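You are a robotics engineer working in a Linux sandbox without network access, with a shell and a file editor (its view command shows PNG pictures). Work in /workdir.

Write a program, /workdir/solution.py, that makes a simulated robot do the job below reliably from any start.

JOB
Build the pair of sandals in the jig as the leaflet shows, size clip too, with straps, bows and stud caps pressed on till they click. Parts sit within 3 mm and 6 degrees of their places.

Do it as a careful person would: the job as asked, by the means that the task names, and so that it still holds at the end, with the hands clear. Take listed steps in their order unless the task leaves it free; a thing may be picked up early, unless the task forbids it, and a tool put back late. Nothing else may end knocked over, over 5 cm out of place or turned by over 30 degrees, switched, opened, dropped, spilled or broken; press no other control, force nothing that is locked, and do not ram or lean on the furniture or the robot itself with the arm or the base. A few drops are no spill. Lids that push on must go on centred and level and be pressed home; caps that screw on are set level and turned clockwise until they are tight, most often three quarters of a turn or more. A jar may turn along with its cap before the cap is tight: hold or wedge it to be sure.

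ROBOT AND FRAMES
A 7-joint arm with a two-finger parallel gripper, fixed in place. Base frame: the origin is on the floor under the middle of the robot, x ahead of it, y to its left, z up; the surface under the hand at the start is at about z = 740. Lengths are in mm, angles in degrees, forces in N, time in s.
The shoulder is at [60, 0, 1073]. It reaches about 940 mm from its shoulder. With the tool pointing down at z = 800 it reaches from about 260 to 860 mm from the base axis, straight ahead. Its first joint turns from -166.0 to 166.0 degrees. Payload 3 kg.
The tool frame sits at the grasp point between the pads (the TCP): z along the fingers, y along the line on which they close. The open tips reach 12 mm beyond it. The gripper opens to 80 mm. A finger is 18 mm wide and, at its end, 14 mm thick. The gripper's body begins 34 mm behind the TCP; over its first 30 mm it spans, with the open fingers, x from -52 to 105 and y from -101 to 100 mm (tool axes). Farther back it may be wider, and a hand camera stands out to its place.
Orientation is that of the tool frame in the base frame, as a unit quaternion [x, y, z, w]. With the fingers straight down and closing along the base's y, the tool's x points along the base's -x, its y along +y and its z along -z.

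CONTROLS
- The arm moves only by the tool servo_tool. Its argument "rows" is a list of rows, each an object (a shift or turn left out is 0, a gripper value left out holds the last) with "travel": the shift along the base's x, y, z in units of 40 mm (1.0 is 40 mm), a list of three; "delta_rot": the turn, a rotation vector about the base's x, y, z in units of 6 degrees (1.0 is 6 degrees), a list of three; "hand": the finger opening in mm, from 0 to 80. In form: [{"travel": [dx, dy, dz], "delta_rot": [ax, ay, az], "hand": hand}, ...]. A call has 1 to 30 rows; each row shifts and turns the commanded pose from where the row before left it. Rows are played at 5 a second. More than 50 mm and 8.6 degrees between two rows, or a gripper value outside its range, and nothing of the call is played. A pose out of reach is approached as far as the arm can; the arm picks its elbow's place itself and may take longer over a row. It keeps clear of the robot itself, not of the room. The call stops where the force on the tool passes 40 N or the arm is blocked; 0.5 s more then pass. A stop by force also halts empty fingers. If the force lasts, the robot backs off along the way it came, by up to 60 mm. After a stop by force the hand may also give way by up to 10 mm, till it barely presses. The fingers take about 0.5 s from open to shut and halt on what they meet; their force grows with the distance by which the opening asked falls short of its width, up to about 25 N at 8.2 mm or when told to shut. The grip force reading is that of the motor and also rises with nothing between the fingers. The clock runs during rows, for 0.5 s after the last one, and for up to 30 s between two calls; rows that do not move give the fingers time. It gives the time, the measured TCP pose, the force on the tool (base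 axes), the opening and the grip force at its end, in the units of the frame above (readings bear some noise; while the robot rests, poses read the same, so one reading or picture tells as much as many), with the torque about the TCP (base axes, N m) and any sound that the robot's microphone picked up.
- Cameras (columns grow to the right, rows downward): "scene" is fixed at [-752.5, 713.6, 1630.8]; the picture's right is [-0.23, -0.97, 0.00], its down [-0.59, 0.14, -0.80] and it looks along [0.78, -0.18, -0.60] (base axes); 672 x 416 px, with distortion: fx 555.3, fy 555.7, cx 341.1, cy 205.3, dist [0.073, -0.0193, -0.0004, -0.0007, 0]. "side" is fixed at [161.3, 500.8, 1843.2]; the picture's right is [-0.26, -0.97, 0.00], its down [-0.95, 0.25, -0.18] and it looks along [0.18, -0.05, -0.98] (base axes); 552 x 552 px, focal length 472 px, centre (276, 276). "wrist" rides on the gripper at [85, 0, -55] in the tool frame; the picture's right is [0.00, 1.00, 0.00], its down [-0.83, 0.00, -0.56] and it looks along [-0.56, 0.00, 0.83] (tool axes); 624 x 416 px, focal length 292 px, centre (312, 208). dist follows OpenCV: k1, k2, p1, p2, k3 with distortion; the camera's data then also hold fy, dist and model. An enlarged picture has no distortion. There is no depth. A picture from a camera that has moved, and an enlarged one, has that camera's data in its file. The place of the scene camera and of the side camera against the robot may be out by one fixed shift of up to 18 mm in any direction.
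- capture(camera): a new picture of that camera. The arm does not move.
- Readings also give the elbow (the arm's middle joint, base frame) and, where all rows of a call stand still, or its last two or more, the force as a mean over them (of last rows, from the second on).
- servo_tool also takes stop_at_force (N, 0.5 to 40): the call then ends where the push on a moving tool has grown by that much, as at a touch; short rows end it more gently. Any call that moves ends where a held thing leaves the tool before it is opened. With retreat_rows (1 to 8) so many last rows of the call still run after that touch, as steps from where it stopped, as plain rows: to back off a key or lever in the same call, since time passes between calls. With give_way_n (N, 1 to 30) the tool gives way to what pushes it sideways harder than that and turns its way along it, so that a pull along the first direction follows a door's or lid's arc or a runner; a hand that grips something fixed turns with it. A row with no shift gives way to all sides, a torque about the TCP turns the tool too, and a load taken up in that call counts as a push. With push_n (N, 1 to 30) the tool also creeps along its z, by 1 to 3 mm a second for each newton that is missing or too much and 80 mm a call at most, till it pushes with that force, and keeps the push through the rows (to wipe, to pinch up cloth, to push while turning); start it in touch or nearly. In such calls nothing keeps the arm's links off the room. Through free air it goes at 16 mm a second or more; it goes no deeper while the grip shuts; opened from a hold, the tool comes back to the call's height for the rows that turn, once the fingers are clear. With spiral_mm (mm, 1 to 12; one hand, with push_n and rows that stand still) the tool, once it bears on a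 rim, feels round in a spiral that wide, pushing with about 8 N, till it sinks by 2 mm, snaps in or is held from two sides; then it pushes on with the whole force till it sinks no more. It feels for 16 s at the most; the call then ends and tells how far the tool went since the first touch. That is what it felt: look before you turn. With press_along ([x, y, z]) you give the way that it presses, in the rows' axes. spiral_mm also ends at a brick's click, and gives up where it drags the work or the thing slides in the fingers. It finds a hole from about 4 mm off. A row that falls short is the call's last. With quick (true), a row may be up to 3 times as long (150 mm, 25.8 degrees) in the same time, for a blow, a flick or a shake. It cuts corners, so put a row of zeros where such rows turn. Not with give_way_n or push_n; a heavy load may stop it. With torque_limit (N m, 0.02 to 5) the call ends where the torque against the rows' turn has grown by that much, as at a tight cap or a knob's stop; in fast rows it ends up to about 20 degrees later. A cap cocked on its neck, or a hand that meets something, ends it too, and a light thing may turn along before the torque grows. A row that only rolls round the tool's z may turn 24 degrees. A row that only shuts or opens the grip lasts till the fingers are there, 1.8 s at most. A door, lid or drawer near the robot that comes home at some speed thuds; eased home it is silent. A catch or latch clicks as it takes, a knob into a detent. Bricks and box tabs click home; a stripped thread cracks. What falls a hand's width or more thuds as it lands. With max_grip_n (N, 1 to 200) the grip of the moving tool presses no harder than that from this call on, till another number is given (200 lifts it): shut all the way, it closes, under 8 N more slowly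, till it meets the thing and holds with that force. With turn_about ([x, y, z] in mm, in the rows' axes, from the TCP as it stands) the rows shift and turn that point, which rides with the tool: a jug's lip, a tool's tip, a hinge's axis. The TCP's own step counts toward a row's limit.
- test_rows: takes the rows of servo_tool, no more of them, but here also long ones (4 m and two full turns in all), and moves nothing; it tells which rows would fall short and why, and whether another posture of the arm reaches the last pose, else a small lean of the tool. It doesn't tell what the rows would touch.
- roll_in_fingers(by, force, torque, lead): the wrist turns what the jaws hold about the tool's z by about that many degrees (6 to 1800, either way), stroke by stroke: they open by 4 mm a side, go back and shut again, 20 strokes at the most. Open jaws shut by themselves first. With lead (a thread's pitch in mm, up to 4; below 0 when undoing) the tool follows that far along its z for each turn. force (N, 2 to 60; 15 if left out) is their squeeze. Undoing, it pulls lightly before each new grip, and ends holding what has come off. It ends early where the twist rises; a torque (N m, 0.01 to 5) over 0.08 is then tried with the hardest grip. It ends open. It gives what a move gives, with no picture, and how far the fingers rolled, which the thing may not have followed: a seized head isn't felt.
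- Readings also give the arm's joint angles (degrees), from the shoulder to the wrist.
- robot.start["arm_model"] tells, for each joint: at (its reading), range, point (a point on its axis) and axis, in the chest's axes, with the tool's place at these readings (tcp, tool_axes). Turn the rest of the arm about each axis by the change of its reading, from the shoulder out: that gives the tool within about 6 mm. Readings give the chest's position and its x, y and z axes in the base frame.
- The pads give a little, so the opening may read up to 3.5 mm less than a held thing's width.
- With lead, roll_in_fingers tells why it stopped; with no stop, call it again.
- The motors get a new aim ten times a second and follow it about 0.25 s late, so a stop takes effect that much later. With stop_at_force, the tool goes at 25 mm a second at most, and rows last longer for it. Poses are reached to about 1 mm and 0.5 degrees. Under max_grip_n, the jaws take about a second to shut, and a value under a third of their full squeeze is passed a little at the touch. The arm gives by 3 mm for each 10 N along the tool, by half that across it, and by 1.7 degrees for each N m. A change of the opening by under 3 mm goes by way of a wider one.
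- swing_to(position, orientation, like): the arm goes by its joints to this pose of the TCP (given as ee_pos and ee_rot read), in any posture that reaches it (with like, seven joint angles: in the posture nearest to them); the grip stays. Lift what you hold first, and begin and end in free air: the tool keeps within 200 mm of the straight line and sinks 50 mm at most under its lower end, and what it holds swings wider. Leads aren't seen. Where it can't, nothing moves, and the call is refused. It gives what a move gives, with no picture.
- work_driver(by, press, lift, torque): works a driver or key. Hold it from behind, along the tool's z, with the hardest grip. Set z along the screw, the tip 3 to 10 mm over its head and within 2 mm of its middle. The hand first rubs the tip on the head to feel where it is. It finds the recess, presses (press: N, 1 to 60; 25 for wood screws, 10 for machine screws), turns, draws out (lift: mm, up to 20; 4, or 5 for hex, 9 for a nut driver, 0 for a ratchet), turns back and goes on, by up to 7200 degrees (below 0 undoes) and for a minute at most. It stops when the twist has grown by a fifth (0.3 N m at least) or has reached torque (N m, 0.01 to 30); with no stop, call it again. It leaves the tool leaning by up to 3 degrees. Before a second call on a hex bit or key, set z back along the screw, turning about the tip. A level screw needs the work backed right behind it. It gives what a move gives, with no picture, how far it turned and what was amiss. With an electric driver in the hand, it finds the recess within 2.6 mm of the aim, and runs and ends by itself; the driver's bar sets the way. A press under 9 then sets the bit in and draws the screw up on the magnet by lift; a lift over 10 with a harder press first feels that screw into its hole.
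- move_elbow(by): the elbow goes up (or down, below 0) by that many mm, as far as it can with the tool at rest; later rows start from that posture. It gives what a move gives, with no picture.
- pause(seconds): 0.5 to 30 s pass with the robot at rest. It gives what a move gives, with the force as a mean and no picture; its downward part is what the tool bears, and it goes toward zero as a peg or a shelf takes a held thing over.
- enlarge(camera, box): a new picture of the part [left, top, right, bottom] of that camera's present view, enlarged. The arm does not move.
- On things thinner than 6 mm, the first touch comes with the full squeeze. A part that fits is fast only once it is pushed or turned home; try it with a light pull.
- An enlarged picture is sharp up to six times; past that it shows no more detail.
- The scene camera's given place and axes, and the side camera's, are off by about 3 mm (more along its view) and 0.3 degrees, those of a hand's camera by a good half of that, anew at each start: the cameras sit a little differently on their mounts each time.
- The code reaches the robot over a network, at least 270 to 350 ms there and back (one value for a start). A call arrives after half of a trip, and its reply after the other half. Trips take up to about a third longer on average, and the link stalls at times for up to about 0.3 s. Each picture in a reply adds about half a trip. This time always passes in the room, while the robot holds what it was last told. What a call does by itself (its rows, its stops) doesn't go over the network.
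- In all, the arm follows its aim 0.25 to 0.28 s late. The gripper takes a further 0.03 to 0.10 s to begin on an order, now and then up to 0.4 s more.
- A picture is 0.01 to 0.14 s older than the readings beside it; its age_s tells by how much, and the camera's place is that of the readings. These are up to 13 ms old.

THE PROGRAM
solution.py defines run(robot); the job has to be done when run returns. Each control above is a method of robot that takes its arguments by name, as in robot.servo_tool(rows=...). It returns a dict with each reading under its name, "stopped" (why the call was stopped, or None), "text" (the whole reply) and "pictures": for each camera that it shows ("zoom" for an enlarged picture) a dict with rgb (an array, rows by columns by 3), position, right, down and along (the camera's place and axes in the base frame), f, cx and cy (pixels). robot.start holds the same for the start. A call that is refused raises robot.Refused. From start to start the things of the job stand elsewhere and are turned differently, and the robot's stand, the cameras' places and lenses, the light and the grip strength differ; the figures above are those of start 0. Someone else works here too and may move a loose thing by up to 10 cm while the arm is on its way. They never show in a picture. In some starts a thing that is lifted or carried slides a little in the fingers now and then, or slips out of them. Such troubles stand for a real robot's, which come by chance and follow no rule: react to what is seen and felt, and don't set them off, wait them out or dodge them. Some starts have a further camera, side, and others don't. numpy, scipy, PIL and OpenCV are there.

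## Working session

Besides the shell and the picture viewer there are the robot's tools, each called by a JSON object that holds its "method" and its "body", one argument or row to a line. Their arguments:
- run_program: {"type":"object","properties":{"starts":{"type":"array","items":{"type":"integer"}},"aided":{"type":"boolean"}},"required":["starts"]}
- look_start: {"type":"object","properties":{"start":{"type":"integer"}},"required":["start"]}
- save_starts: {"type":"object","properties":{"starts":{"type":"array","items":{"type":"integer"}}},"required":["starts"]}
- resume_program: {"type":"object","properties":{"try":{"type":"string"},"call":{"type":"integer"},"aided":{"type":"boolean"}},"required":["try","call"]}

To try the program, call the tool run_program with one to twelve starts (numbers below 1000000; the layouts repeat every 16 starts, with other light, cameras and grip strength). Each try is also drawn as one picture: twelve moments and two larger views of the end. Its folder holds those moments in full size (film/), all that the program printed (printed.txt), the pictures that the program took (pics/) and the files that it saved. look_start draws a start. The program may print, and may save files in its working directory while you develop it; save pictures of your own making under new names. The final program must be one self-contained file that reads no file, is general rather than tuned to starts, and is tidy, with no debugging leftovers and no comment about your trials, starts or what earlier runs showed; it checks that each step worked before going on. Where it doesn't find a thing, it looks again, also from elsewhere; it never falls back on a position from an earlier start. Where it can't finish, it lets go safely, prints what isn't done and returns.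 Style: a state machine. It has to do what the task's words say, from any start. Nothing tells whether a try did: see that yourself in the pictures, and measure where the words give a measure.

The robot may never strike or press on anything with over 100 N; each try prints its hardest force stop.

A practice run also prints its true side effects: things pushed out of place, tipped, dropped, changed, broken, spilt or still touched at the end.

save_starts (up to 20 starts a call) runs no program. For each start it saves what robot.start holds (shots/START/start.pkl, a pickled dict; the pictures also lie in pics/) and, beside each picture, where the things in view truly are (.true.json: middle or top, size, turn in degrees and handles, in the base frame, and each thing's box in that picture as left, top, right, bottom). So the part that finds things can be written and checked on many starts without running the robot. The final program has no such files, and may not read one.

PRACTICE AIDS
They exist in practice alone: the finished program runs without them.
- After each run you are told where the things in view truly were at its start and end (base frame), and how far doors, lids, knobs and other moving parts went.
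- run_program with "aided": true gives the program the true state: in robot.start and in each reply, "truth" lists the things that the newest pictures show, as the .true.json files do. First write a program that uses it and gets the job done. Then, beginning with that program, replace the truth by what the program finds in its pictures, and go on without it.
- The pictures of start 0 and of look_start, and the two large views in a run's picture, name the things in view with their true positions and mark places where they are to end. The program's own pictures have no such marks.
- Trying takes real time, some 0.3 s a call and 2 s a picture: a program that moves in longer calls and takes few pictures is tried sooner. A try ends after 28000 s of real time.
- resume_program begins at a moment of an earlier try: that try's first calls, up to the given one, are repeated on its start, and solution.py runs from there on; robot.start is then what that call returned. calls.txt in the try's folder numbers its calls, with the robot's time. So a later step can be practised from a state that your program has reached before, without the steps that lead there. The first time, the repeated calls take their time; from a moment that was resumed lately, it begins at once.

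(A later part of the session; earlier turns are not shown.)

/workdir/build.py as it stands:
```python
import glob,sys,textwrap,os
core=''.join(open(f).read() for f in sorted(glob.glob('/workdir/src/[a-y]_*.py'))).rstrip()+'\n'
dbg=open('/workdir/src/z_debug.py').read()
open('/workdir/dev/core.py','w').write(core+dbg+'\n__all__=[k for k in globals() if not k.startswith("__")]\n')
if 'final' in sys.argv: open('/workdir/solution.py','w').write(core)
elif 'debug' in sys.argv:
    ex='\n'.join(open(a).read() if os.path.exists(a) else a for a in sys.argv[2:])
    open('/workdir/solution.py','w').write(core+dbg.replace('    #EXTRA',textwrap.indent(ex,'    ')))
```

```bash
cd /workdir && sed -n '331,$p' src/e_machine.py; cat src/z_debug.py
```

```text
            tool = pose(nudge * np.cross(tool[:3, 1], UP)) @ tool
            hand.settle(shift(z=step.depth + 4) @ tool)
            if self.press(tool[2, 3]):
                if step.shape is CLIP:
                    hand.settle(pose(self.seat(step)[:3, 0] * self.astray(step)) @ hand.frame)
                return self.leave_seated()
            hand.follow([hand.at_height(tool[2, 3] + step.depth + 8)], 3, guard=14)
        return State.LAY_DOWN

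    def astray(self, step):
        """How far the held part has yet to go across the sandal to be in the middle of its seat."""
        return -(inv(self.seat(step)) @ self.hand.frame @ self.in_hand)[0, 3]

    def press(self, home):
        """Pushes straight down and, where the part rides up, feels round; tells whether it went home."""
        hand, step = self.hand, self.step

        def is_home():
            return hand.last_sound == 'snap' or not step.clicks and hand.frame[2, 3] < home + .45 * min(step.depth, 4)

        hand.last_sound = None
        hand.follow([hand.at_height(home - 4)], 1, guard=6)
        if not is_home() and hand.frame[2, 3] > home + 1.2:
            hand.feel_in(8)
        if not is_home() and hand.frame[2, 3] < home + step.depth - 1:
            hand.follow([hand.at_height(home - 7)], 1, guard=12)
        return is_home()

    def leave_seated(self):
        """Lets go of the part in its seat; it counts as built unless it was heard to come loose again."""
        step, part = self.step, self.part
        part.frame, part.sure = self.hand.frame @ self.in_hand, self.hand.last_sound == 'snap'
        self.unchecked = self.unchecked or [step.side]
        self.loose.append(part)
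        self.let_go()
        if self.hand.last_sound != 'pop':
            self.built[step.shape, step.side] = self.loose.pop()
        return State.VERIFY

    def verify(self):
        """Looks at a sandal: are its parts in their places, and just where do they stand now?"""
        side = self.unchecked.pop(0)
        views = self.views_of(apply(self.bench.jig @ POCKET[side], (0, -3, 28)), 84, 2)
        steps = [step for step in STEPS if step.side == side and (step.shape, side) in self.built]
        soles = [step for step in steps if step.shape.side]
        for step in steps[max(len(soles) - 1, 0):]:
            shape, part, seat = step.shape, self.built[step.shape, side], self.seat(step)
            in_front = solids_of(other for other in self.built.values() if other is not part and not other.shape.side
                                 and (not shape.small or other.shape.colour == shape.colour))
            spread = (1, 1, .5, .3, .3, 1) if shape.side else (.3, .3, .2, 1, 1, 2)
            match = refine(shape, seat, views, spread, 4 if shape.side else 2, [view.clear_of(in_front) for view in views])
            seated = match.score > .35 and self.is_seated(step, match.frame)
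            part.frame = match.frame if seated else seat
            if seated and shape.side:
                self.square_up(soles, match.frame)
            if seated or part.sure and match.score > .15 or any(other.host is shape for other in steps):
                part.sure = True
            else:
                report(f'The {describe(step)} is not in its place.')
                self.loose.append(self.built.pop((shape, side)))
        if len(self.built) > self.most_built:
            self.most_built, self.tries = len(self.built), 0
        return State.CHOOSE

    def square_up(self, soles, top):
        """Notes a stack of soles as lying level in its pocket, right under the pose of the top one."""
        local = self.bench.to_jig @ top
        frame = self.bench.jig @ shift(*local[:2, 3]) @ turn(z=np.degrees(np.arctan2(local[1, 0], local[0, 0])))
        for step in soles:
            frame = frame @ shift(z=step.seat[2, 3])
            self.built[step.shape, step.side].frame = frame

    # ------------------------------------------------------------ ending

    def recover(self):
        """After trouble: frees the hand and looks at everything afresh."""
        hand = self.hand
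        hand.rise(40, 6, guard=20)
        if hand.held_width:
            return State.LAY_DOWN
        return State.FIND_JIG if self.bench is None else State.SURVEY if self.surveys else State.CALIBRATE

    def park(self):
        hand = self.hand
        if hand.held_width:
            hand.follow([shift(z=self.bench.table - hand.frame[2, 3]) @ hand.frame], 2, guard=3)
            self.let_go()
        if self.bench:
            clear = self.bench.jig @ hand.aiming(np.array([0, -230, 330]), 90, 0)
            hand.travel(hand.within_reach(clear), self.terrain())
        return State.DONE


def run(robot):
    Builder(robot).run(State.FIND_JIG)


# ======== debug wrapper (development only)
import pickle as _pk, time as _tm, traceback as _tb, os as _os
np.set_printoptions(suppress=True,precision=2,linewidth=200)
def _f(v,n=1): return ','.join('%g'%(round(float(x),n)+0.) for x in np.ravel(v))
def _ypr(T):
    import warnings
    with warnings.catch_warnings():
        warnings.simplefilter('ignore'); return Rotation.from_matrix(T[:3,:3]).as_euler('ZXY',degrees=True)
def _p(T): return f'{_f(T[:3,3])}/{_f(_ypr(T))}'
def _d(T): return f'{_f(T[:3,3])}/{_f(turn_between(np.eye(4),T))}'
def _nm(sh): return sh.name[:4]+{-1:'L',1:'R',None:''}[sh.side]
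_SH=[JIG]+[s for f in FAMILIES for s in f]
class _P(_pk.Pickler):
    def persistent_id(s,o):
        if isinstance(o,Shape): return ('shape',_SH.index(o))
        if isinstance(o,Bench): return ('bench',0)
        if isinstance(o,(Terrain,Planner)) or type(o).__name__=='Proxy': return ('none',0)
        if isinstance(o,np.ndarray) and o.size>5000: return ('none',0)
        if isinstance(o,type) and globals().get(o.__name__) is o and o.__module__==Shape.__module__: return ('class',o.__name__)
def _freeze(b):
    import io; f=io.BytesIO(); r=b.hand.reading; b.hand.reading=None
    try: _P(f).dump(b)
    finally: b.hand.reading=r
    return f.getvalue()
def _thaw(E,k):
    import io
    e=E[k]; bench=None
    if e['jig'] is not None:
        bench=Bench(e['jig']); B=[x for x in E[:k] if x['kind']=='bench']
        if B: bench.__dict__.update({a:(v.astype(np.float32) if getattr(v,'dtype',0)==np.float16 else v) for a,v in B[-1].items() if a not in('kind','call')})
    class U(_pk.Unpickler):
        def persistent_load(s,p): return _SH[p[1]] if p[0]=='shape' else bench if p[0]=='bench' else globals()[p[1]] if p[0]=='class' else None
    return U(io.BytesIO(e['frozen'])).load()
def _load(d):
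    E=[]; f=open(d+'/log.pkl','rb')
    while 1:
        try: E.append(_pk.load(f))
        except Exception: return E
RESUME=EXPERIMENT=None
def run(robot):
    global RESUME,EXPERIMENT
    cv2.setNumThreads(1)
    out=open('out.txt','w'); log=open('log.pkl','wb'); t0=_tm.time(); G=globals(); N=dict(call=0,view=0,truth=robot.start.get('truth'))
    def say(*a): print(*a,file=out); out.flush()
    G['say']=say
    def dump(kind,**k): _pk.dump(dict(kind=kind,call=N['call'],**k),log); log.flush()
    class Proxy:
        start=robot.start; Refused=robot.Refused
        def __getattr__(s,n):
            def f(**k):
                r=getattr(robot,n)(**k); N['call']+=1
                if r.get('truth') and n=='enlarge': N['truth']=r['truth']
                if n=='servo_tool':
                    known={'stops so far','stopped','text','clock','ee_pos','ee_rot','wrist_force','mean force','ft_torque','grip_width','grasp_force','joint angles','elbow',"joints allow a turn about the tool's z of",'chest position','chest axes','truth','pictures'}
                    ex={a[:28]:str(b)[:110] for a,b in r.items() if a not in known and 'changed by as much' not in str(b) and b!='snap'}
                    if ex or norm(r['wrist_force'])>14: say('    c%d'%N['call'],'spiral '+' '.join(v[:38] for v in ex.values()) if 'spiral_mm' in k else ex,'F',_f(r['wrist_force']),'w',r['grip_width'])
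                    dump('move',rows=k,read={a:b for a,b in r.items() if a not in('pictures','truth','text')})
                if n=='test_rows' and 'would fall short' in r: say('    test_rows',r['would fall short'][:120])
                return r
            return f
    def wrap_(cls,name,after=None,before=None):
        f=getattr(cls,name)
        def g(s,*a,**k):
            x=before(s,*a,**k) if before else None
            r=f(s,*a,**k)
            if after: after(s,r,x,*a,**k)
            return r
        setattr(cls,name,g)
    def tr(b,shape,T):
        if not N['truth']: return ''
        c=shape.middle(T)-b.hand.offset; t=min(N['truth'],key=lambda t:norm(t['centre']-c)+1000*(shape.name not in t['name'])); d=t['centre']-c
        return f"TRUTH d={_f(d)} yaw {t['yaw']} tilt {t['tilt']}" if norm(d)>2.2 or abs(t['tilt']-norm(tipping(UP,T[:3,2])))>4 else ''
    for st in State:
        if st is State.DONE: continue
        def before(s,st=st):
            if st is not State.CHOOSE: say(f"[c{N['call']} v{N['view']}] {st.name}",*([s.step and describe(s.step),'|',s.part and s.part.shape.name,'try',s.tries,f'{_tm.time()-t0:.0f}s'] if st is State.LOCATE else []))
            dump('state',name=st.name,frozen=_freeze(s),jig=s.bench and s.bench.jig,mount=s.hand.eye.mount,colour=s.hand.eye.table_colour,view=N['view'],offset=s.hand.offset); R.clear(); N.pop('m',0)
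        def after(s,r,x,st=st):
            if st is State.CALIBRATE: say('  jig',_p(s.bench.jig),'mount',_p(s.hand.eye.mount),s.hand.eye.table_colour)
            if st is State.SURVEY:
                say('  '+' '.join(f'{_nm(p.shape)}({_f(apply(s.bench.to_jig,p.middle),0)})'+(f't{norm(tipping(UP,p.frame[:3,2])):.0f}' if p.frame[2,2]<.98 else '') for p in s.loose),'NO LEAFLET'*(s.bench.leaflet is None))
                dump('bench',**{a:(v.astype(np.float16) if getattr(v,'dtype',0)==np.float32 else v) for a,v in s.bench.__dict__.items() if a not in 'xy'})
            if st is State.LOCATE: say('  ->',_nm(s.part.shape),_p(s.bench.to_jig@s.part.frame),N.pop('m',''),tr(s,s.part.shape,s.part.frame))
        wrap_(Builder,st.name.lower(),after,before)
    def seen(s,v,x,pic):
        dump('view',n=N['view'],pic={k:(cv2.imencode('.png',a)[1] if k=='rgb' else a) for k,a in pic.items()},opening=s.opening,truth=N['truth']); N['view']+=1
    wrap_(Hand,'register',seen)
    wrap_(Search,'match',lambda s,r,x,sh,*a:N.__setitem__('m',(N.get('m','') if len(s.views)<6 else '')+(f' {_nm(sh)}:{r.score:.2f}' if len(s.views)<6 else '')))
    def chosen(s,r,x,*a):
        g=r[0]; say('  grip',g and (f'cost {g.cost:.0f} spin {g.hold.spin} pad {_f(apply(inv(g.grasp),g.hold.point)[::2],0)} lean {norm(tipping(-UP,g.tool[:3,2])):.0f} strain {s.arm.strain(g.tool):.0f}'),'' if r[1] else 'VIA','%.0fs'%(_tm.time()-x))
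    wrap_(Planner,'choose',chosen,lambda *a:_tm.time())
    _ref=G['refine']; R=[]
    def refine_(*a,**k):
        m=_ref(*a,**k); R.append(m); del R[:-30]; return m
    G['refine']=refine_
    def inh(s,r,x,*a):
        sh=s.part.shape; d,t=sh.middle(s.in_hand)-sh.middle(x),turn_between(x,s.in_hand); q=tr(s,sh,s.hand.frame@s.in_hand); best=max([m.score for m in R]+[0])
        if q or best<.4 or norm(d)>1.2 or norm(t)>2.5: say(f"  v{N['view']-1} in hand {R[0].score:.2f}/{best:.2f} moved {_f(d)}/{_f(t)} w",s.hand.opening,q)
        dump('inhand',view=N['view']-1,before=x,after=s.in_hand,shape=_SH.index(sh),score=best)
    wrap_(Builder,'measure_in_hand',inh,lambda s,*a:(R.clear(),s.in_hand)[1])
    def off(s): T=s.hand.frame@s.in_hand; return _d(inv(s.part.shape.twin_nearest(s.seat(s.step),T))@T)
    G['off']=off
    def pressed(s,r,x,*a): say(f'  press {r}',s.hand.last_sound or '','aim',x,'end',off(s))
    wrap_(Builder,'press',pressed,lambda s,*a:off(s))
    def verified(s,r,x):
        o=[]
        for m in R:
            st=min((t for t in STEPS if t.shape is m.shape),key=lambda t:norm(s.seat(t)[:3,3]-m.frame[:3,3])); ref=s.bench.jig@POCKET[st.side]@shift(z=dict(o=0,m=7,f=19)[m.shape.name[0]]) if m.shape.side else s.seat(st); o.append(f'{_nm(m.shape)} {m.score:.2f} {_d(inv(ref)@m.frame)}')
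        say('  seen',' | '.join(o[:1]+o[1:][-1:]))
    wrap_(Builder,'verify',verified)
    def report_(*w):
        say('!!',*w)
        if 'Not done' in w[0] or 'built' in w[0]: print(*w)
    G['report']=report_
    #EXTRA
    try:
        if RESUME:
            E=_load('/workdir/runs/'+RESUME[0]); k=[k for k,e in enumerate(E) if e['kind']=='state' and e['call']==RESUME[1]][RESUME[2] if len(RESUME)>2 else -1]
            dump('start',start=E[0]['start']); N['call']=RESUME[1]
            for x in [x for x in E[:k] if x['kind']=='bench'][-1:]: dump(**{a:v for a,v in x.items() if a!='call'})
            v=next(e for e in E if e['kind']=='view'); Proxy.start={**E[0]['start'],'pictures':{'wrist':{**v['pic'],'rgb':cv2.imdecode(v['pic']['rgb'],1)}}}
            b=Builder(Proxy()); old=_thaw(E,k); fresh=b.hand; fresh.__dict__.update({a:v for a,v in old.hand.__dict__.items() if a not in('robot','arm')})
            b.__dict__.update({a:v for a,v in old.__dict__.items() if a not in('robot','hand')}); T=fresh.frame; fresh.note(robot.start); fresh.frame=T
            EXPERIMENT(b,robot) if EXPERIMENT else b.run(State[E[k]['name']])
        else:
            dump('start',start={k:v for k,v in robot.start.items() if k!='pictures'})
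            Builder(Proxy()).run(State.FIND_JIG)
    except Exception: say(_tb.format_exc()); print(_tb.format_exc()[-600:])
    say('end %.0fs calls %d'%(_tm.time()-t0,N['call']))
```

```bash
cd /workdir && cat src/b_vision.py
```

```text
# ---------------------------------------------------------------- pictures

CAMERA = pose((85, 0, -55), np.array([(0, 1, 0), unit(np.array([-125., 0, -85])), unit(np.array([-85., 0, 125]))]).T)


class Eye:
    """What is learnt about the hand camera: how it sits on its mount, and how the table looks to it."""

    def __init__(self):
        self.mount = np.eye(4)
        self.table_colour = None


class View:
    """One picture of the hand camera."""

    def __init__(self, picture, eye, opening):
        self.rgb, self.eye, self.opening, self.focal = picture['rgb'], eye, opening, picture['f']
        self.size = np.array(self.rgb.shape[1::-1])
        self.middle = np.array([picture['cx'], picture['cy']]) - .5
        self.given = pose(picture['position'], np.array([picture[k] for k in ('right', 'down', 'along')]).T)
        self.tool = self.given @ inv(CAMERA)
        self.layers = {}

    @property
    def camera(self):
        return self.given @ self.eye.mount

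    def project(self, points):
        camera = self.camera
        local = (points - camera[:3, 3]) @ camera[:3, :3]
        return local[..., :2] / np.maximum(local[..., 2:], 5) * self.focal + self.middle

    def grain(self, point):
        """Millimetres for each pixel at a point."""
        camera = self.camera
        return max((point - camera[:3, 3]) @ camera[:3, 2], 20) / self.focal

    def on_level(self, pixels, z):
        """Where the rays through the pixels meet a level plane."""
        camera = self.camera
        rays = np.insert((np.asarray(pixels, float) - self.middle) / self.focal, 2, 1, axis=-1) @ camera[:3, :3].T
        return camera[:3, 3] + rays * (z - camera[2, 3]) / np.minimum(rays[..., 2:], -.05)

    def cover(self, solids):
        """The mask of what the solids hide."""
        mask, to_camera = np.zeros(self.rgb.shape[:2], np.uint8), inv(self.camera)
        for solid in solids:
            local = apply(to_camera, solid)
            ahead = local[:, 2] > 10
            if not ahead.all():
                front, back = local[ahead][:, None], local[~ahead]
                cuts = front + (back - front) * (front[..., 2:] - 10) / (front - back)[..., 2:]
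                local = np.vstack([local[ahead], *cuts])
            if len(local):
                pixels = np.round((local[:, :2] / local[:, 2:] * self.focal + self.middle) * 16)
                cv2.fillConvexPoly(mask, cv2.convexHull(pixels.astype(np.int32)), 1, shift=4)
        return mask

    def clear_of(self, solids=(), fingers=True):
        """The mask of where neither the fingers nor the solids are in the way."""
        hand = [apply(self.tool, solid) for solid in finger_solids(self.opening)] if fingers else []
        mask = 1 - cv2.dilate(self.cover(hand + list(solids)), np.ones((7, 7), np.uint8))
        mask[:3], mask[-3:], mask[:, :3], mask[:, -3:] = 0, 0, 0, 0
        return mask

    def layer(self, name):
        """A picture that is worked out from this one: the likeness to a colour, or one of its sources."""
        if name not in self.layers:
            self.layers[name] = self.make_layer(name)
        return self.layers[name]

    def make_layer(self, name):
        if name == 'open':
            return self.clear_of()
        if name == 'balanced':
            return cv2.GaussianBlur((self.rgb / self.eye.table_colour).astype(np.float32), (0, 0), .7) + .05
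        red, green, blue = cv2.split(self.layer('balanced'))
        if name == 'lightness':
            return np.log(red + green)
        a, b = np.log(red / green), np.log(blue / green)
        margins = {
            'table': lambda: [(.11 - abs(b - a + .01)) / .03, (.07 - abs(a + b)) / .03, (green - .5) / .1],
            'teal': lambda: [(-.17 - a) / .05, (-.09 - a - b) / .05, (b + .08) / .05, (green - .45) / .1],
            'white': lambda: [(b - a - .1 * green + .025) / .03, (a + .16) / .03, (green - .45) / .1,
                              (.1 - a - b) / .04],
            'cork': lambda: [(a - b - .2) / .08, (.16 - abs(1.4 * a + b)) / .06],
            'rose': lambda: [(a + b - .11) / .05, (a - .05) / .04, (.42 - a) / .08],
            'magenta': lambda: [(a + b - .5) / .12, (b - .08) / .06],
            'gold': lambda: [(-.22 - b - 1.6 * a) / .1, (a + .12) / .05],
            'black': lambda: [(.43 + .5 * np.clip(b - a, -.4, .1) + 2 * np.clip(b - a - .1, 0, .2) - green) / .08,
                              (red + blue - 2 * green + .06) / .03],
        }[name]()
        margin = np.minimum.reduce(margins)
        if name == 'black':
            thin_lines = cv2.morphologyEx(self.layer('lightness'), cv2.MORPH_BLACKHAT, np.ones((7, 7), np.uint8))
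            margin = np.maximum(margin, (thin_lines - .3) / .1)
        return np.clip(.5 + .5 * margin, 0, 1)

    def spots(self, colour, grain):
        """The mask of a colour, less the areas that are too broad for a part of that colour."""
        def disc(size):
            return cv2.getStructuringElement(cv2.MORPH_RECT, (int(size / grain) | 1,) * 2)

        if colour == 'pit':
            dark = cv2.morphologyEx(self.layer('lightness'), cv2.MORPH_BLACKHAT, disc(9)) > .4
            _, labels, stats, _ = cv2.connectedComponentsWithStats(dark.astype(np.uint8))
            small = (stats[:, 2:4].max(1) * grain < 18) & (stats[:, 4] * grain ** 2 > 6)
            return (small[labels] & dark).astype(np.uint8)
        mask = (self.layer(colour) > .5).astype(np.uint8)
        broad = cv2.morphologyEx(mask, cv2.MORPH_OPEN, disc(30 if colour in ('black', 'gold') else 200),
                                 borderType=cv2.BORDER_CONSTANT, borderValue=0)
        return mask & (1 - cv2.dilate(broad, disc(6)))


def sample(image, pixels, smooth=True):
    """The values of an image at pixel places of any shape; zero outside it."""
    flat = pixels.reshape(-1, 2).astype(np.float32)
    padded = np.resize(flat, (len(flat) // 512 + 1, 512, 2))
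    values = cv2.remap(image, padded, None, cv2.INTER_LINEAR if smooth else cv2.INTER_NEAREST)
    return values.reshape((-1,) + image.shape[2:])[:len(flat)].reshape(pixels.shape[:-1] + image.shape[2:])


# ---------------------------------------------------------------- fitting outlines

SHINY = ('gold', 'magenta')
Edges = namedtuple('Edges', 'points normals offsets found trust')
Match = namedtuple('Match', 'score shape frame')


def dots_along(view, starts, ends, outward, count):
    """Evenly spaced points on edges, their pixels, their outward normals in the picture and their edge's number."""
    first, last = view.project(starts), view.project(ends)
    length = norm(last - first, axis=1) + 1e-9
    total = np.cumsum(length)
    spacing = max(1.5, length.sum() / count)
    at = np.arange(spacing / 2, length.sum(), spacing)
    edge = np.searchsorted(total, at).clip(0, len(total) - 1)
    points = ends[edge] + (starts - ends)[edge] * ((total[edge] - at) / length[edge])[:, None]
    pixels = view.project(points)
    normals = unit(last - first)[edge, ::-1] * (1, -1)
    normals *= np.sign(dot(normals, view.project(points + .1 * outward[edge]) - pixels))[:, None]
    return points, pixels, normals, edge


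def find_edges(view, pixels, normals, reach, colour, sheen):
    """How far along each normal the colour ends, and whether it does. It may pale over a breadth of sheen pixels."""
    step = max(.5, reach / 14)
    lag = int(round(2 / step)) or 1
    count = int(reach / step) + 1
    along = np.arange(-count - lag, count + lag + 1) * step
    places = pixels[:, None] + normals[:, None] * along[:, None]
    layer = view.layer('lightness' if colour == 'pit' else colour)
    likeness = [sample(layer, places - normals[:, None] * inward) for inward in np.linspace(0, sheen, 4 if sheen else 1)]
    drop = np.clip(np.max(likeness, 0)[:, :-2 * lag] - likeness[0][:, 2 * lag:], 0, .6)
    tint = sample(view.layer('balanced'), places) + 1e-3
    tint = tint / tint.sum(-1, keepdims=True) if colour in SHINY else tint ** 2
    slope = norm(ndimage.gaussian_filter1d(tint, max(.7 / step, .6), axis=1, order=1), axis=-1)[:, lag:-lag]
    along = along[lag:-lag]
    strength = drop * slope
    best = (strength ** .5 * np.exp(-.7 * (along / reach) ** 2))[:, 1:-1].argmax(1) + 1
    before, peak, after = (strength[np.arange(len(best)), best + k] for k in (-1, 0, 1))
    between = np.clip(.5 * (before - after) / np.minimum(before - 2 * peak + after, -1e-9), -1, 1)
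    return along[best] + step * between, drop[np.arange(len(best)), best] > .25


def trace(shape, frame, view, clear, reach):
    """Compares a shape's outline, and the rims on its top, with a picture."""
    eye = apply(inv(frame), view.camera[:3, 3])
    sight = unit(eye - shape.creases[:, 0])
    facing = dot(shape.creases[:, 2:], sight[:, None])
    outline = facing[:, 0] * facing[:, 1] < 0
    if len(shape.brinks):
        outline &= shape.creases[:, :2, 2].min(1) > 0
    brinks = shape.brinks[dot(shape.brinks[:, 2], unit(eye - shape.brinks[:, 0])) > .1]
    rims = shape.rims[unit(eye - shape.rims[:, 0]) @ shape.rim_face > .2]
    creases, squareness = shape.creases[outline], facing[outline].max(1)
    glossy = np.clip((squareness - .15) / .2, .1, 1) if shape.colour == 'black' else np.ones(len(creases))
    groups = [(creases, unit(creases[:, 2] + creases[:, 3]), glossy, shape.colour, True),
              (rims, rims[:, 2], np.full(len(rims), 1.5), shape.rim_colour, False),
              (brinks, brinks[:, 2], np.full(len(brinks), .4), 'pit', False)]
    grain = view.grain(shape.middle(frame))
    reach = max(2., reach / grain)
    parts = [Edges(np.zeros((0, 3)), np.zeros((0, 2)), np.zeros(0), np.zeros(0, bool), np.zeros(0))]
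    for edges, outward, trust, colour, is_outline in groups:
        if not len(edges):
            continue
        points, pixels, normals, edge = dots_along(view, apply(frame, edges[:, 0]), apply(frame, edges[:, 1]),
                                                   outward @ frame[:3, :3].T, 200 + 20 * len(shape.solids))
        keep = sample(clear, pixels, False) > 0
        if is_outline and keep.any():
            body = view.cover(shape.placed(frame))
            keep &= (sample(body, pixels + 1.6 * normals, False) | sample(body, pixels + 3 * normals, False)) == 0
        if keep.any():
            offsets, found = find_edges(view, pixels[keep], normals[keep], reach, colour, 2.4 / grain * (colour in SHINY))
            parts.append(Edges(points[keep], normals[keep], offsets, found, trust[edge[keep]]))
    return Edges(*map(np.concatenate, zip(*parts)))


def edge_slopes(view, edges, pivot):
    """How each edge point moves along its normal, in pixels, for a shift and for a turn about the pivot."""
    camera = view.camera
    local = (edges.points - camera[:3, 3]) @ camera[:3, :3]
    depth = local[:, 2:]
    slope = np.c_[edges.normals, -dot(edges.normals, local[:, :2] / depth)] * view.focal / depth @ camera[:3, :3].T
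    return np.c_[slope, np.radians(np.cross(edges.points - pivot, slope))]


def robust_step(slopes, misses, weights, scale, stiffness, gone):
    """One least-squares step that discounts outliers and is drawn back toward the start."""
    step = np.zeros(slopes.shape[1])
    for widening in (2, 1, 1):
        w = weights / (1 + ((misses - slopes @ step) / (scale * widening)) ** 2)
        step = np.linalg.solve(slopes.T * w @ slopes + np.diag(stiffness), slopes.T @ (w * misses) - stiffness * gone)
    return step


def refine(shape, frame, views, spread, reach=4., clear=None, axes=np.eye(3)):
    """Fits a pose to pictures. spread is how far it may be off, along and about the given axes."""
    clear = clear or [view.layer('open') for view in views]
    stiffness, gone = 1 / np.square(np.array(spread, float)), np.zeros(6)
    both = np.kron(np.eye(2), axes)
    score = 0.
    for span in [*reach * .6 ** np.arange(max(1, np.log(reach / .7) / .51)), .8, .8]:
        pivot, rows = shape.middle(frame), []
        for view, mask in zip(views, clear):
            edges, grain = trace(shape, frame, view, mask, span), view.grain(pivot)
            noise = np.full(len(edges.trust), .12 + .3 * grain)
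            share = edges.trust * min(1, 40 / max(len(noise), 1))
            rows.append((edge_slopes(view, edges, pivot) @ both * grain, edges.offsets * grain, edges.found, share, noise))
        slopes, misses, found, share, noise = map(np.concatenate, zip(*rows))
        if found.sum() < 8:
            return Match(0., shape, frame)
        step = robust_step(slopes, misses, found * share / noise ** 2, np.maximum(noise, span / 4), stiffness, gone)
        gone += step
        move = both @ step
        frame = pose(move[:3]) @ about(pivot, turn(*move[3:])) @ frame
        agrees = found * np.exp(-.5 * ((misses - slopes @ step) / (2 * noise)) ** 2)
        score = agrees @ share / (share.sum() + 2)
    return Match(score, shape, frame)


def calibrate(eye, jig, views):
    """Fits the jig's pose and the camera's place on its mount to pictures of the jig."""
    stiffness = 1 / np.square([30, 30, 30, .2, .2, 10, 4, 4, 4, .5, .5, .5])
    gone = np.zeros(12)
    for span in (8, 5, 3, 2, 1, 1, 1):
        rows = []
        for view in views:
            edges, grain = trace(JIG, jig, view, view.layer('open'), span), view.grain(jig[:3, 3])
            camera = view.camera
            own = -edge_slopes(view, edges, camera[:3, 3]) @ np.kron(np.eye(2), camera[:3, :3])
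            slopes = np.c_[edge_slopes(view, edges, jig[:3, 3]), own] * grain
            rows.append((slopes, edges.offsets * grain, edges.found / (.15 + .3 * grain) ** 2))
        step = robust_step(*map(np.concatenate, zip(*rows)), span / 4, stiffness, gone)
        gone += step
        jig = pose(step[:3]) @ about(jig[:3, 3], turn(*step[3:6])) @ jig
        eye.mount = eye.mount @ pose(step[6:9]) @ turn(*step[9:])
    return jig


# ---------------------------------------------------------------- finding things

LEVEL = (20, 20, 4, .2, .2, 30)
FREE = (20, 20, 10, 20, 20, 30)


def find_jig(view, table):
    """The best match for the jig in one picture, or None."""
    mask = cv2.morphologyEx((view.layer('teal') > .5).astype(np.uint8), cv2.MORPH_OPEN, np.ones((3, 3), np.uint8))
    matches = []
    for contour in cv2.findContours(mask, cv2.RETR_EXTERNAL, cv2.CHAIN_APPROX_SIMPLE)[0]:
        plan = view.on_level(contour[:, 0], table + JIG_TOP)[:, :2]
        (x, y), sides, angle = cv2.minAreaRect(plan.astype(np.float32))
        if min(sides) > .7 * JIG_HALF and 1.3 * JIG_HALF < max(sides) < 3 * JIG_HALF:
            matches += [refine(JIG, shift(x, y, table) @ turn(z=angle + quarter), [view], (30, 30, 20, .1, .1, 10), 10)
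                        for quarter in range(0, 360, 90)]
    return max(matches, key=lambda match: match.score, default=None)


class Search:
    """Looks for parts in a set of pictures, in whatever way they lie."""

    def __init__(self, views, bench, known=()):
        self.views, self.bench, self.table, self.known = views, bench, bench.table, known
        self.masks, self.fields, self.clears = {}, {}, {}

    def clear(self, view):
        if view not in self.clears:
            self.clears[view] = view.clear_of([*self.known, *self.bench.screens])
        return self.clears[view]

    def mask(self, view, colour):
        if (view, colour) not in self.masks:
            grain = view.grain(view.on_level(view.size / 2, self.table + 20))
            self.masks[view, colour] = view.spots(colour, grain) & self.clear(view)
        return self.masks[view, colour]

    def field(self, view, colour):
        """For each pixel: how far the colour is, that distance's slopes, and whether the pixel is in the clear."""
        if (view, colour) not in self.fields:
            clear = self.clear(view)
            gap = cv2.distanceTransform(clear & (1 - self.mask(view, colour)), cv2.DIST_L2, 5)
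            down, right = np.gradient(cv2.GaussianBlur(gap, (0, 0), 1))
            self.fields[view, colour] = np.dstack([gap, right, down, clear])
        return self.fields[view, colour]

    def seeing(self, point):
        views = [view for view in self.views if sample(self.clear(view), view.project(point), False)]
        return sorted(views, key=lambda view: norm(view.camera[:3, 3] - point))[:4]

    def seeds(self, shape):
        """Places where the pictures agree on a patch of the shape's colour and size, the strongest first."""
        bench = self.bench
        x, y = bench.x[::2, ::2], bench.y[::2, ::2]
        pitted = len(shape.probes) > 1
        blur = .35 * shape.radius / (2 * bench.CELL)
        lifts = (10, 28) if shape.side else (6, 22, 40) if shape.small else (22, 40)
        places = np.array([apply(bench.jig, np.dstack([x, y, np.full_like(x, lift)])) for lift in lifts])
        shown, seen = np.zeros((2,) + places.shape[:3], np.float32)
        for view in self.views:
            pixels = view.project(places)
            mask = self.mask(view, shape.colour) & bench.backdrop(view)
            shown += sample(widen(mask, 2) & self.mask(view, 'pit') if pitted else mask, pixels, False)
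            seen += sample(self.clear(view), pixels, False)
        share = shown / np.maximum(seen, 1) * bench.usable[::2, ::2] * (abs(x) < bench.WORK_HALF)
        patch = np.array([cv2.GaussianBlur(level, (0, 0), 1.2 if pitted else blur) for level in share])
        if pitted:
            patch = self.pattern_of(np.tanh(patch / .08), shape.probes[-1][1][::4] - shape.centre)
        level, patch = patch.argmax(0), patch.max(0)
        peaks = (patch == ndimage.maximum_filter(patch, int(2 * blur) | 3)) & (patch > (.5 if pitted else .1))
        rows, columns = np.nonzero(peaks)
        order = np.argsort(-patch[rows, columns])[:24]
        return places[level[rows, columns], rows, columns][order]

    def pattern_of(self, levels, points):
        """For each cell, how well the plans show all the points round it, in their best turn."""
        best = np.zeros_like(levels)
        for turned in apply(turn(z=np.arange(0, 360, 10)), points):
            cells = np.round(turned[:, 1::-1] / (2 * self.bench.CELL)).astype(int)
            best = np.maximum(best, sum(np.roll(levels, -cell, (1, 2)) for cell in cells) / len(cells))
        return best

    def draw_in(self, shape, frames, views, spread):
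        """Pulls many guesses at once into the shape's colour; gives them and how far off they remain."""
        stiffness = 1 / np.square(np.array(spread, float))
        for slack in (12, 8, 6, 4, 3, 2, 2, 1.5, 1.5):
            pivots = shape.middle(frames)
            matrix, pull = np.tile(np.diag(stiffness + .02), (len(frames), 1, 1)), np.zeros((len(frames), 6))
            cost, count = np.full(len(frames), 12.), np.full(len(frames), 3.)
            for colour, probes in shape.probes:
                points = apply(frames, probes)
                for view in views:
                    camera = view.camera
                    pixels = view.project(points)
                    field = sample(self.field(view, colour), pixels)
                    gap = field[..., 0] * view.grain(pivots.mean(0))
                    slope = np.dstack([field[..., 1:3], -dot(field[..., 1:3], pixels - view.middle) / view.focal])
                    slope = slope @ camera[:3, :3].T
                    slope = np.dstack([slope, np.radians(np.cross(points - pivots[:, None], slope))])
                    weighted = np.swapaxes(slope / (1 + (gap[..., None] / slack) ** 2), 1, 2)
                    matrix += weighted @ slope
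                    pull -= (weighted @ gap[..., None])[..., 0]
                    cost += np.minimum(gap, 4).sum(1)
                    count += field[..., 3].sum(1)
            step = np.linalg.solve(matrix, pull[..., None])[..., 0]
            step[:, 3:5] *= spread[3] > 1
            frames = pose(step[:, :3]) @ about(pivots, turn(*step[:, 3:].T)) @ frames
        return frames, cost / count + np.maximum(self.table - 3 - shape.bottom(frames), 0) * .1

    def guesses(self, shape, seed):
        """The shape in each of its ways to rest, turned all round, at a seed."""
        frames = []
        for rest in shape.rests:
            upright = abs(rest[2, 2]) > .99
            turns = np.arange(0, 360 / (len(shape.twins) if upright else 1), 30 if shape.small else 20)
            turned = turn(z=turns) @ rest
            turned = pose(seed - shape.middle(turned)) @ turned
            frames.append(shift(z=np.maximum(self.table - shape.bottom(turned), 0)) @ turned)
        return np.concatenate(frames)

    def match(self, shape, seed, tries):
        """The pose of the shape, near a seed, that fits the pictures best."""
        best, views = Match(0., shape, np.eye(4)), self.seeing(seed)
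        if not views:
            return best
        clear = [self.clear(view) for view in views]
        frames = self.guesses(shape, seed)
        for spread, handicap in ((LEVEL, 0), (FREE, .12 if shape.small else .04)):
            frames, costs = self.draw_in(shape, frames, views, spread)
            costs += np.linspace(0, .05, len(costs))
            tried = []
            for k in np.argsort(costs):
                if len(tried) == tries or costs[k] > min(2.2, costs.min() + .5):
                    break
                if all(shape.apart(frames[k], other)[1] > 14 for other in tried):
                    tried.append(frames[k])
                    found = refine(shape, frames[k], views, spread, 3, clear)
                    score = found.score - handicap - self.unrest(found)
                    if score > best.score:
                        best = found._replace(score=score)
        return best

    def unrest(self, match):
        """A handicap for a match that is sunk into the table or, if it is small, hovers."""
        lift = match.shape.bottom(match.frame) - self.table
        gap = abs(lift - np.array([0, JIG_TOP, self.bench.RACK_TOP])).min() if match.shape.small else -lift
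        slack = .7 + min(view.grain(match.frame[:3, 3]) for view in self.views)
        return 1 if lift < -4 else .08 * np.clip(gap - slack, 0, 2)

    def find(self, shapes, tries):
        """Matches for shapes of one colour all over the bench, the best first, no two in one place."""
        matches = [self.match(shape, seed, tries) for seed in self.seeds(shapes[0]) for shape in shapes]
        kept = []
        for match in sorted(matches, key=lambda match: -match.score):
            if match.score > .3 and not any(overlap(match, other) for other in kept):
                kept.append(match)
        return kept


def overlap(one, other):
    """Whether two matches claim the same thing."""
    gap = norm(one.shape.middle(one.frame) - other.shape.middle(other.frame))
    return gap < min(.45 * (one.shape.radius + other.shape.radius), 30)
```

```bash
cd /workdir && cat dev/u.py dev/ed.py dev/t_loc.py dev/t_ih.py dev/t_ih2.py dev/s.sh dev/o.sh; cat dev/x2.py; ls runs | tail -30
```

```text
import sys,pickle,time
sys.path.insert(0,'/workdir/dev')
from core import *
from mont import mont
np.set_printoptions(suppress=True,precision=2,linewidth=170)
def ypr(T): return Rotation.from_matrix(T[:3,:3]).as_euler('ZXY',degrees=True)
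def draw(view,items,reach=1.5,g=.75,clear=None):
    im=(255*(view.rgb[...,::-1]/255)**g).astype(np.uint8)
    for shape,T in items:
        e=trace(shape,T,view,view.layer('open') if clear is None else clear,reach)
        uv=np.round(view.project(e.points)).astype(int).clip(0,view.size-1);gr=view.grain(shape.middle(T))
        ok=e.found&(abs(e.offsets*gr)<2*(.12+.3*gr))
        im[uv[ok,1],uv[ok,0]]=(0,255,0);im[uv[~ok,1],uv[~ok,0]]=(0,0,255)
        if gr<.5: im[uv[ok,1],uv[ok,0]-1]=(0,255,0);im[uv[~ok,1],uv[~ok,0]-1]=(0,0,255)
    return im
import glob,warnings
warnings.simplefilter('ignore')
SH={(s.name,s.side):s for f in FAMILIES for s in f}
class Log:
    def __init__(s,d):
        s.d=glob.glob(f'/workdir/runs/{d}')[0];s.E=[];f=open(s.d+'/log.pkl','rb')
        while 1:
            try: s.E.append(pickle.load(f))
            except Exception: break
        s.states=[e for e in s.E if e['kind']=='state'];s.eye=Eye();s.eye.mount=s.states[-1]['mount'];s.eye.table_colour=s.states[-1]['colour']
        s.raw=[e for e in s.E if e['kind']=='view'];s.start=s.E[0]['start'];s.arm=Arm(s.start);s.jig=s.states[-1]['jig']
    def view(s,n):
        e=s.raw[n];return View({**e['pic'],'rgb':cv2.imdecode(e['pic']['rgb'],1)},s.eye,e['opening'])
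    def state(s,call,name=None): return [e for e in s.states if e['call']<=call and name in(None,e['name'])][-1]
    def builder(s,call,name=None):
        e=s.state(call,name)
        if 'frozen' in e:
            b=_thaw(s.E,[k for k,x in enumerate(s.E) if x is e][0]);b.e=e;b.hand.can_reach=lambda T:True;return b
        b=Builder.__new__(Builder);b.bench=Bench(e['jig']);B=[x for x in s.E if x['kind']=='bench' and x['call']<=call]
        if B: b.bench.fixed=B[-1]['fixed'].astype(np.float32);b.bench.usable=B[-1]['usable']
        b.loose=[Part(SH[n,sd],T,su) for n,sd,T,su in e['parts'][0]];b.built={(SH[n,sd],k):Part(SH[n,sd],T) for n,sd,T,k in e['parts'][1]}
        if e['part']:
            b.part=next((p for p in [*b.loose,*b.built.values()] if np.allclose(p.frame,e['part'][2])),Part(SH[e['part'][:2]],e['part'][2]))
        b.in_hand=e['in_hand'];b.hold=e['hold'] and Hold(*e['hold']);b.e=e;return b

def hmap(T,box=None,pts=()):
    im=cv2.applyColorMap(np.clip(T.exact*2.2,0,255).astype(np.uint8),cv2.COLORMAP_JET);im[T.bench.usable==0]//=2
    for p in pts: cv2.circle(im,tuple(T.bench.cells(p).astype(int).tolist()),8,(255,255,255))
    return im[::-1].copy()
__all__=[k for k in globals() if not k.startswith("__")]
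def sub(f,a,b):
    import glob
    f=glob.glob('/workdir/src/'+f+'_*.py')[0]
    s=open(f).read();assert s.count(a)==1,(f,a,s.count(a));open(f,'w').write(s.replace(a,b))
def between(f,a,b,new):
    import glob
    f=glob.glob('/workdir/src/'+f+'_*.py')[0]
    s=open(f).read();assert s.count(a)==1,(f,a,s.count(a));i=s.index(a);j=s.index(b,i+len(a)) if b else len(s);open(f,'w').write(s[:i]+new+s[j:])
from u import *
# re-run LOCATE on logged small parts
for run in sys.argv[1:]:
    L=Log(run); print('==',run)
    for k,e in enumerate(L.states):
        if e['name']!='LOCATE' or L.states[k+1]['view']-e['view']!=3: continue
        b=L.builder(e['call'],'LOCATE'); p=b.part
        if not p.shape.small: continue
        V=[L.view(e['view']+i) for i in range(3)]; S=Search(V,b.bench,b.lookalikes(p)); out=[]
        import core; R=[]; r0=core.refine
        def rr(*a,**k): m=r0(*a,**k); R.append(m); return m
        core.refine=rr; t=time.time()
        m=max((S.match(s,p.middle,16) for s in family_of(p.shape)),key=lambda m:m.score); core.refine=r0
        alt=max([x for x in R if x.shape is not m.shape or m.shape.apart(x.frame,m.frame)[1]>25],key=lambda x:x.score-S.unrest(x),default=m)
        c=m.shape.middle(m.frame)-e['offset']; tr=min(L.raw[e['view']+2]['truth'],key=lambda t:norm(t['centre']-c))
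        tilt=lambda m:norm(tipping(UP,m.frame[:3,2]))
        print(f"v{e['view']} {_nm(m.shape)} {m.score:.2f} tilt {tilt(m):.0f} lift {m.shape.bottom(m.frame)-b.bench.table:.1f} | alt {_nm(alt.shape)} {alt.score-S.unrest(alt):.2f} t{tilt(alt):.0f} | {tr['name']} d {_f(tr['centre']-c)} tilt {tr['tilt']} {time.time()-t:.0f}s")
from u import *
for run in sys.argv[1:]:
    L=Log(run); print('==',run); prev=None
    for e in L.E:
        if e['kind']=='state': st=e
        if e['kind']!='inhand': continue
        sh=_SH[e['shape']]; raw=L.raw[e['view']]; v=L.view(e['view'])
        if not raw['truth']: continue
        c=sh.middle(v.tool@e['after'])-st['offset']; t=min(raw['truth'],key=lambda t:norm(t['centre']-c)+1000*(sh.name not in t['name']))
        tc=apply(inv(v.tool),t['centre']+st['offset'])
        if sh is CAP and run.endswith('6') and e['view']>160: continue
        first=prev is None or not np.allclose(prev,e['before']); prev=e['after']
        if first: t0=sh.middle(e['before']); print(f"\n{_nm(sh)}",end='')
        print(f" | v{e['view']} T {_f(tc-t0)} F {_f(sh.middle(e['after'])-t0)} p{turn_between(e['before'],e['after'])[1]:.0f}",end='')
from u import *
# cases: (run, view, shape, trusted in_hand)
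def cases(runs):
    out=[]
    for run in runs:
        L=Log(run); prev=None
        for e in L.E:
            if e['kind']=='state': st=e
            if e['kind']!='inhand': continue
            sh=_SH[e['shape']]; raw=L.raw[e['view']]; v=L.view(e['view'])
            first=prev is None or not np.allclose(prev,e['before']); prev=e['after']
            if first: T0=e['before']; b=_thaw(L.E,[k for k,x in enumerate(L.E) if x is st][0])
            if raw['truth']:
                c=sh.middle(v.tool@T0)-st['offset']; t=min(raw['truth'],key=lambda t:norm(t['centre']-c)+1000*(sh.name not in t['name']))
                if norm(t['centre']-c)>1.5 or abs(t['tilt']-norm(tipping(UP,(v.tool@T0)[:3,2])))>2: continue
            out.append((run,e['view'],v,b,T0))
    return out
def measure(b,v,T):
    b.in_hand=T; b.hand.look=lambda *a:v; ok=b.measure_in_hand(); return ok,b.in_hand
if __name__=='__main__':
    rng=np.random.default_rng(0); res={}
    for run,n,v,b,T0 in cases(sys.argv[1:]):
        sh=b.part.shape
        def err(T,ref): return norm(T[:3,3]-ref[:3,3]),turn_between(ref,T)[1]
        ok,T=measure(b,v,T0); e0=err(T,T0); es=[]
        for k in range(2):
            d=rng.uniform(-1,1,3)*(4,4,8*k); ok2,T2=measure(b,v,shift(d[0],0,d[1])@about(apply(T0,b.hold.point),turn(y=d[2]))@T0); es.append(err(T2,T0))
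        res.setdefault(sh.name,[]).append([*e0,*np.ravel(es)])
        if not ok or e0[0]>1.2 or abs(e0[1])>2.5: print(run,n,_nm(sh),ok,_f(T[:3,3]-T0[:3,3]),_f(e0[1]),'|',_f(es))
    for k,r in res.items(): r=abs(np.array(r)); print(k,len(r),'mean',r.mean(0),'max',r.max(0))
#!/bin/bash
# summary of anomalies
for r in "$@"; do echo "== $r"; awk '/^\[c/{c=$1$2} /LOCATE/{w=$4" "$5} /!!|press False|stops so far|Traceback|Error|^end|passed its limit/{print c,w":",$0}' /workdir/runs/$r/out.txt | cut -c1-${W:-150} | head -${N:-14}; done
#!/bin/bash
# o.sh run pattern before after [max]
grep -v "\] \(PICK\|CARRY\|INSERT\)$" /workdir/runs/$1/out.txt | grep -m${5:-1} -B$3 -A$4 -- "$2" | cut -c1-${W:-190}
RESUME=('017_start16',601)
def EXPERIMENT(b,robot):
    hand,step=b.hand,b.step; J=b.bench.to_jig; R=b.bench.jig[:3,:3]
    def st(t): r=hand.reading; say(t,_f(apply(J,r['ee_pos'])),'F',_f(J[:3,:3]@r.get('mean force',r['wrist_force'])),r.get('heard') or '','%.1f'%r['clock'])
    hand.note(robot.start); z=hand.frame[2,3]-8; st('start')
    hand.follow([hand.at_height(z-4)],1,guard=2); st('touch')
    for f in (3,4,6,8,10,12,13,3):
        hand.play([hand.STILL]*8,push_n=f,press_along=[0,0,-1]); st(f'push {f}')
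    for d in ((0,1),(0,1),(0,1),(0,-3),(0,-1),(0,-1),(0,-1),(0,3),(1,0),(1,0),(1,0),(-3,0),(-1,0),(-1,0),(-1,0)):
        hand.play([{'travel':(R@(*d,0)/40).tolist()}]+[hand.STILL]*4); st(f'side {d}')
        if hand.last_sound=='pop': break
009_start6
009_start9
010_start0
011_start0
012_start1
013_start1
014_start10
014_start13
014_start14
014_start15
014_start2
014_start4
014_start5
014_start6
014_start7
015_start0
015_start14
015_start15
015_start6
016_start6
017_start16
017_start17
017_start18
017_start19
017_start20
017_start21
017_start23
017_start30
018_start16
019_start16
```

```bash
cd /workdir && python3 build.py && N=10 dev/s.sh 017_start16 017_start17 017_start18 017_start19 017_start20 017_start21 017_start23 017_start30
```

```text
== 017_start16
[c224v66] right footbed: !! The right footbed is not in its place.
[c433v126] right heel:     c444 {'stopped in row 1': 'the force on the tool passed its limit at 40 N (the readings are from after the stop); the comma
[c601v166] right stud:   press False pop aim -1,-0.6,8.2/0.1,-0.1,0.3 end -0.3,-1,0.3/-0.2,0.1,0.2
[c601v166] right stud:   press False  aim -1,0,8.1/-0.2,0,-0.3 end -0.1,-0.3,0.2/-0.5,0,-0.1
[c601v166] right stud:   press False  aim 0.2,-2,8.8/-0.3,0,0.3 end 0.2,-1.4,0.3/-0.5,0.2,0.4
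[c601v166] right stud:   press False  aim -0.4,1.5,7.8/-0.1,-0.2,-0.3 end -0.4,2,-0.1/-0.4,-0.1,-0.3
[c628v170] right stud:     c632 {'heard': 'pop, pop', 'stopped in row 9': 'the force on the tool passed its limit at 41 N (the readings are from after
[c628v170] right stud: !! lay_down: the arm was stopped
[c643v173] right stud: !! The right instep strap is not in its place.
[c648v175] right instep: !! The instep strap is not where it was seen.
== 017_start17
[c630v176] left size: !! Both sandals are built.
[c630v176] left size: end 836s calls 631
== 017_start18
[c94v34] right outsole: !! The right outsole is not in its place.
[c615v177] left size: !! pick: the fingers met something
[c682v198] left size: !! Both sandals are built.
[c682v198] left size: end 867s calls 683
== 017_start19
[c204v63] right footbed: !! pick: the fingers met something
[c300v93] left toe:   press False  aim 0,0,18/0.1,-0.1,0.2 end -0.4,-0.9,0.3/0.1,-0.1,0.2
[c300v93] left toe:   press False  aim 0.6,0.3,17.7/0.1,0,0.4 end 0.6,-0.7,1/0,0,-0.2
[c300v93] left toe:   press False  aim -0.6,-1.7,17.8/0,0.1,0.3 end 0,-1,0.8/0,0.1,0.3
[c300v93] left toe:   press False  aim -0.1,1.3,18.6/0,0,0.2 end 1.2,0.4,0.3/0,0,0.2
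[c636v176] left stud:   press False pop aim 0.2,-0.1,8.1/-0.2,0,0.1 end 0.8,-2.3,0.6/0.2,-0.1,0.1
[c636v176] left stud:   press False  aim 0.7,1.1,7.1/0.2,0,0.1 end 0.5,0.4,0.4/-0.2,0,0
[c636v176] left stud:   press False  aim -0.1,-1.5,8.5/-0.3,0,0 end -0.1,-1.4,0.3/-0.5,0,0.1
[c636v176] left stud:   press False  aim 0.6,1.3,8.2/-0.3,-0.1,0.1 end 1,0.6,0.2/-0.2,-0.2,0.1
[c659v180] left stud:     c663 {'heard': 'pop, pop', 'stopped in row 20': 'the force on the tool passed its limit at 57 N (the readings are from after
== 017_start20
[c603v173] left size: !! Both sandals are built.
[c603v173] left size: end 712s calls 604
== 017_start21
[c58v25] left outsole:     c62 spiral [-2.6, -1.4, -1.8] the force on the tool passed its limit F -0.4,1.4,0.8 w 49.2
[c168v55] left footbed: !! pick: the fingers met something
[c644v180] left size: !! The left size clip is not in its place.
[c689v194] left size: !! Both sandals are built.
[c689v194] left size: end 871s calls 690
== 017_start23
[c66v27] left outsole: !! The left outsole is not in its place.
[c680v185] left size: !! The size clip has moved.
[c685v186] left size: !! The size clip is not where it was seen.
[c731v204] left size:   press False  aim 0.7,-0.2,14.6/0.2,0.2,-0.2 end 4.3,-2.3,8.8/-0.1,0,-0.1
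[c731v204] left size:   press False  aim -0.2,0.8,14.6/0.5,0,0 end -0.1,3.1,8.7/0.3,-0.2,-0.1
[c731v204] left size:   press False  aim 1.7,0.2,14.6/0,-0.1,0 end -0.2,-2.1,8/-0.1,-0.3,0
[c731v204] left size:   press False  aim -1.7,0.7,14.7/0.3,-0.2,-0.1 end -4.4,2.5,9.1/-0.1,-0.2,0.1
[c799v219] left size:   press False  aim 0.6,-0.4,14.2/-0.1,0,-0.2 end 3.4,-1.3,10.4/0,0.2,-0.1
[c799v219] left size:   press False  aim 0.6,-0.3,13.7/0.2,-0.3,-0.4 end -2,1.3,11.3/0.1,-0.3,-0.4
[c799v219] left size:   press False  aim -0.2,0,14.6/0.1,0.1,0.1 end -3.8,1.8,11.2/0,-0.1,0
== 017_start30
[c462v134] left bow: !! The bow has moved.
[c500v143] right bow: !! The bow is not where it was seen.
[c545v161] right bow:   press False pop aim -0.3,0.2,8.7/-0.1,0.1,0.2 end 0.7,-0.8,0.5/-0.1,0.3,0.2
[c545v161] right bow:   press False  aim -0.1,0.5,8.8/-0.1,-0.3,0 end -0.3,0,0.8/0,-0.2,0
[c545v161] right bow:   press False  aim 0.7,-1.8,8.6/-0.1,-0.2,0 end 0.6,-1.9,1.1/-0.2,0,0.1
[c545v161] right bow:   press False  aim -0.6,1.8,7.8/-0.1,0.1,-0.1 end 0.2,1.2,0.6/0,0.2,-0.1
[c568v165] right bow:     c572 {'stopped in row 12': 'the force on the tool passed its limit at 55 N (the readings are from after the stop); the comma
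[c568v165] right bow: !! lay_down: the arm was stopped
[c574v166] right bow:     c577 {'stopped in row 4': 'the force on the tool passed its limit at 51 N (the readings are from after the stop); the comman
[c574v166] right bow: !! lay_down: the arm was stopped
```

```bash
cd /workdir && cat runs/018_start16/out.txt | cut -c1-160 | head -40; cat runs/019_start16/out.txt | cut -c1-160 | head -40
```

```text
start 48.5,-1.1,88.6 F 0.1,-0.2,0.8 snap, pop
push 3 48.4,-0.9,88.6 F 0.2,-0.6,3.1 
push 5 48.4,-1,88.5 F 0.2,-0.5,4.8 
push 8 48.4,-0.5,88.5 F 0.4,-0.8,7.6 
push 12 48.4,-0.3,88.3 F 0.2,-0.6,11.6 
push 16 48.3,0.2,86.1 F 0.1,-1,14 
up 47.9,-2.3,104.1 F 0,-0.3,-0.3 
down 48.6,-1.3,85.7 F -0.6,0.4,0.4 
open 48.6,-1.3,85.7 F -0.1,-0.1,0.2 
wait 48.6,-1.3,85.8 F 0.3,-0.1,-0.3 
tips on strap 48.5,-1.5,83.4 F -0.4,-0.9,0.7 snap
tips on strap 48.8,-1.5,83.4 F -0.6,-0.5,1.5 
end 36s calls 613
start 49.2,-0.9,96.7 F 0,-0.1,0  1041.0
touch 48.8,-0.8,89.5 F 0.1,-0.4,-0.7 snap 1043.8
push 3 49.2,-1.2,88.8 F -1.3,-1.6,2.9  1046.3
push 4 49.1,-1.1,88.8 F -0.3,-1.2,4  1048.7
push 6 49.1,-1.1,88.8 F 0.1,-1.5,5.8  1051.2
push 8 49.1,-0.9,88.8 F 0.2,-2.4,8.1  1053.6
    c607 {'heard': 'pop'} F -1,0,10.8 w 13.3
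push 10 49.2,-0.6,88.4 F -0.2,-1.6,9.4 pop 1056.0
push 12 49.4,-0.3,88.3 F -0.7,-1,11.9  1058.4
push 13 49.3,-0.2,88 F 0.3,-0.9,12.4  1060.9
push 3 49.3,-1.1,88.1 F 0.2,0.4,3.9  1063.3
side (0, 1) 49.3,-1,88.1 F -0.1,-0.3,3.1  1065.1
end 32s calls 611
```

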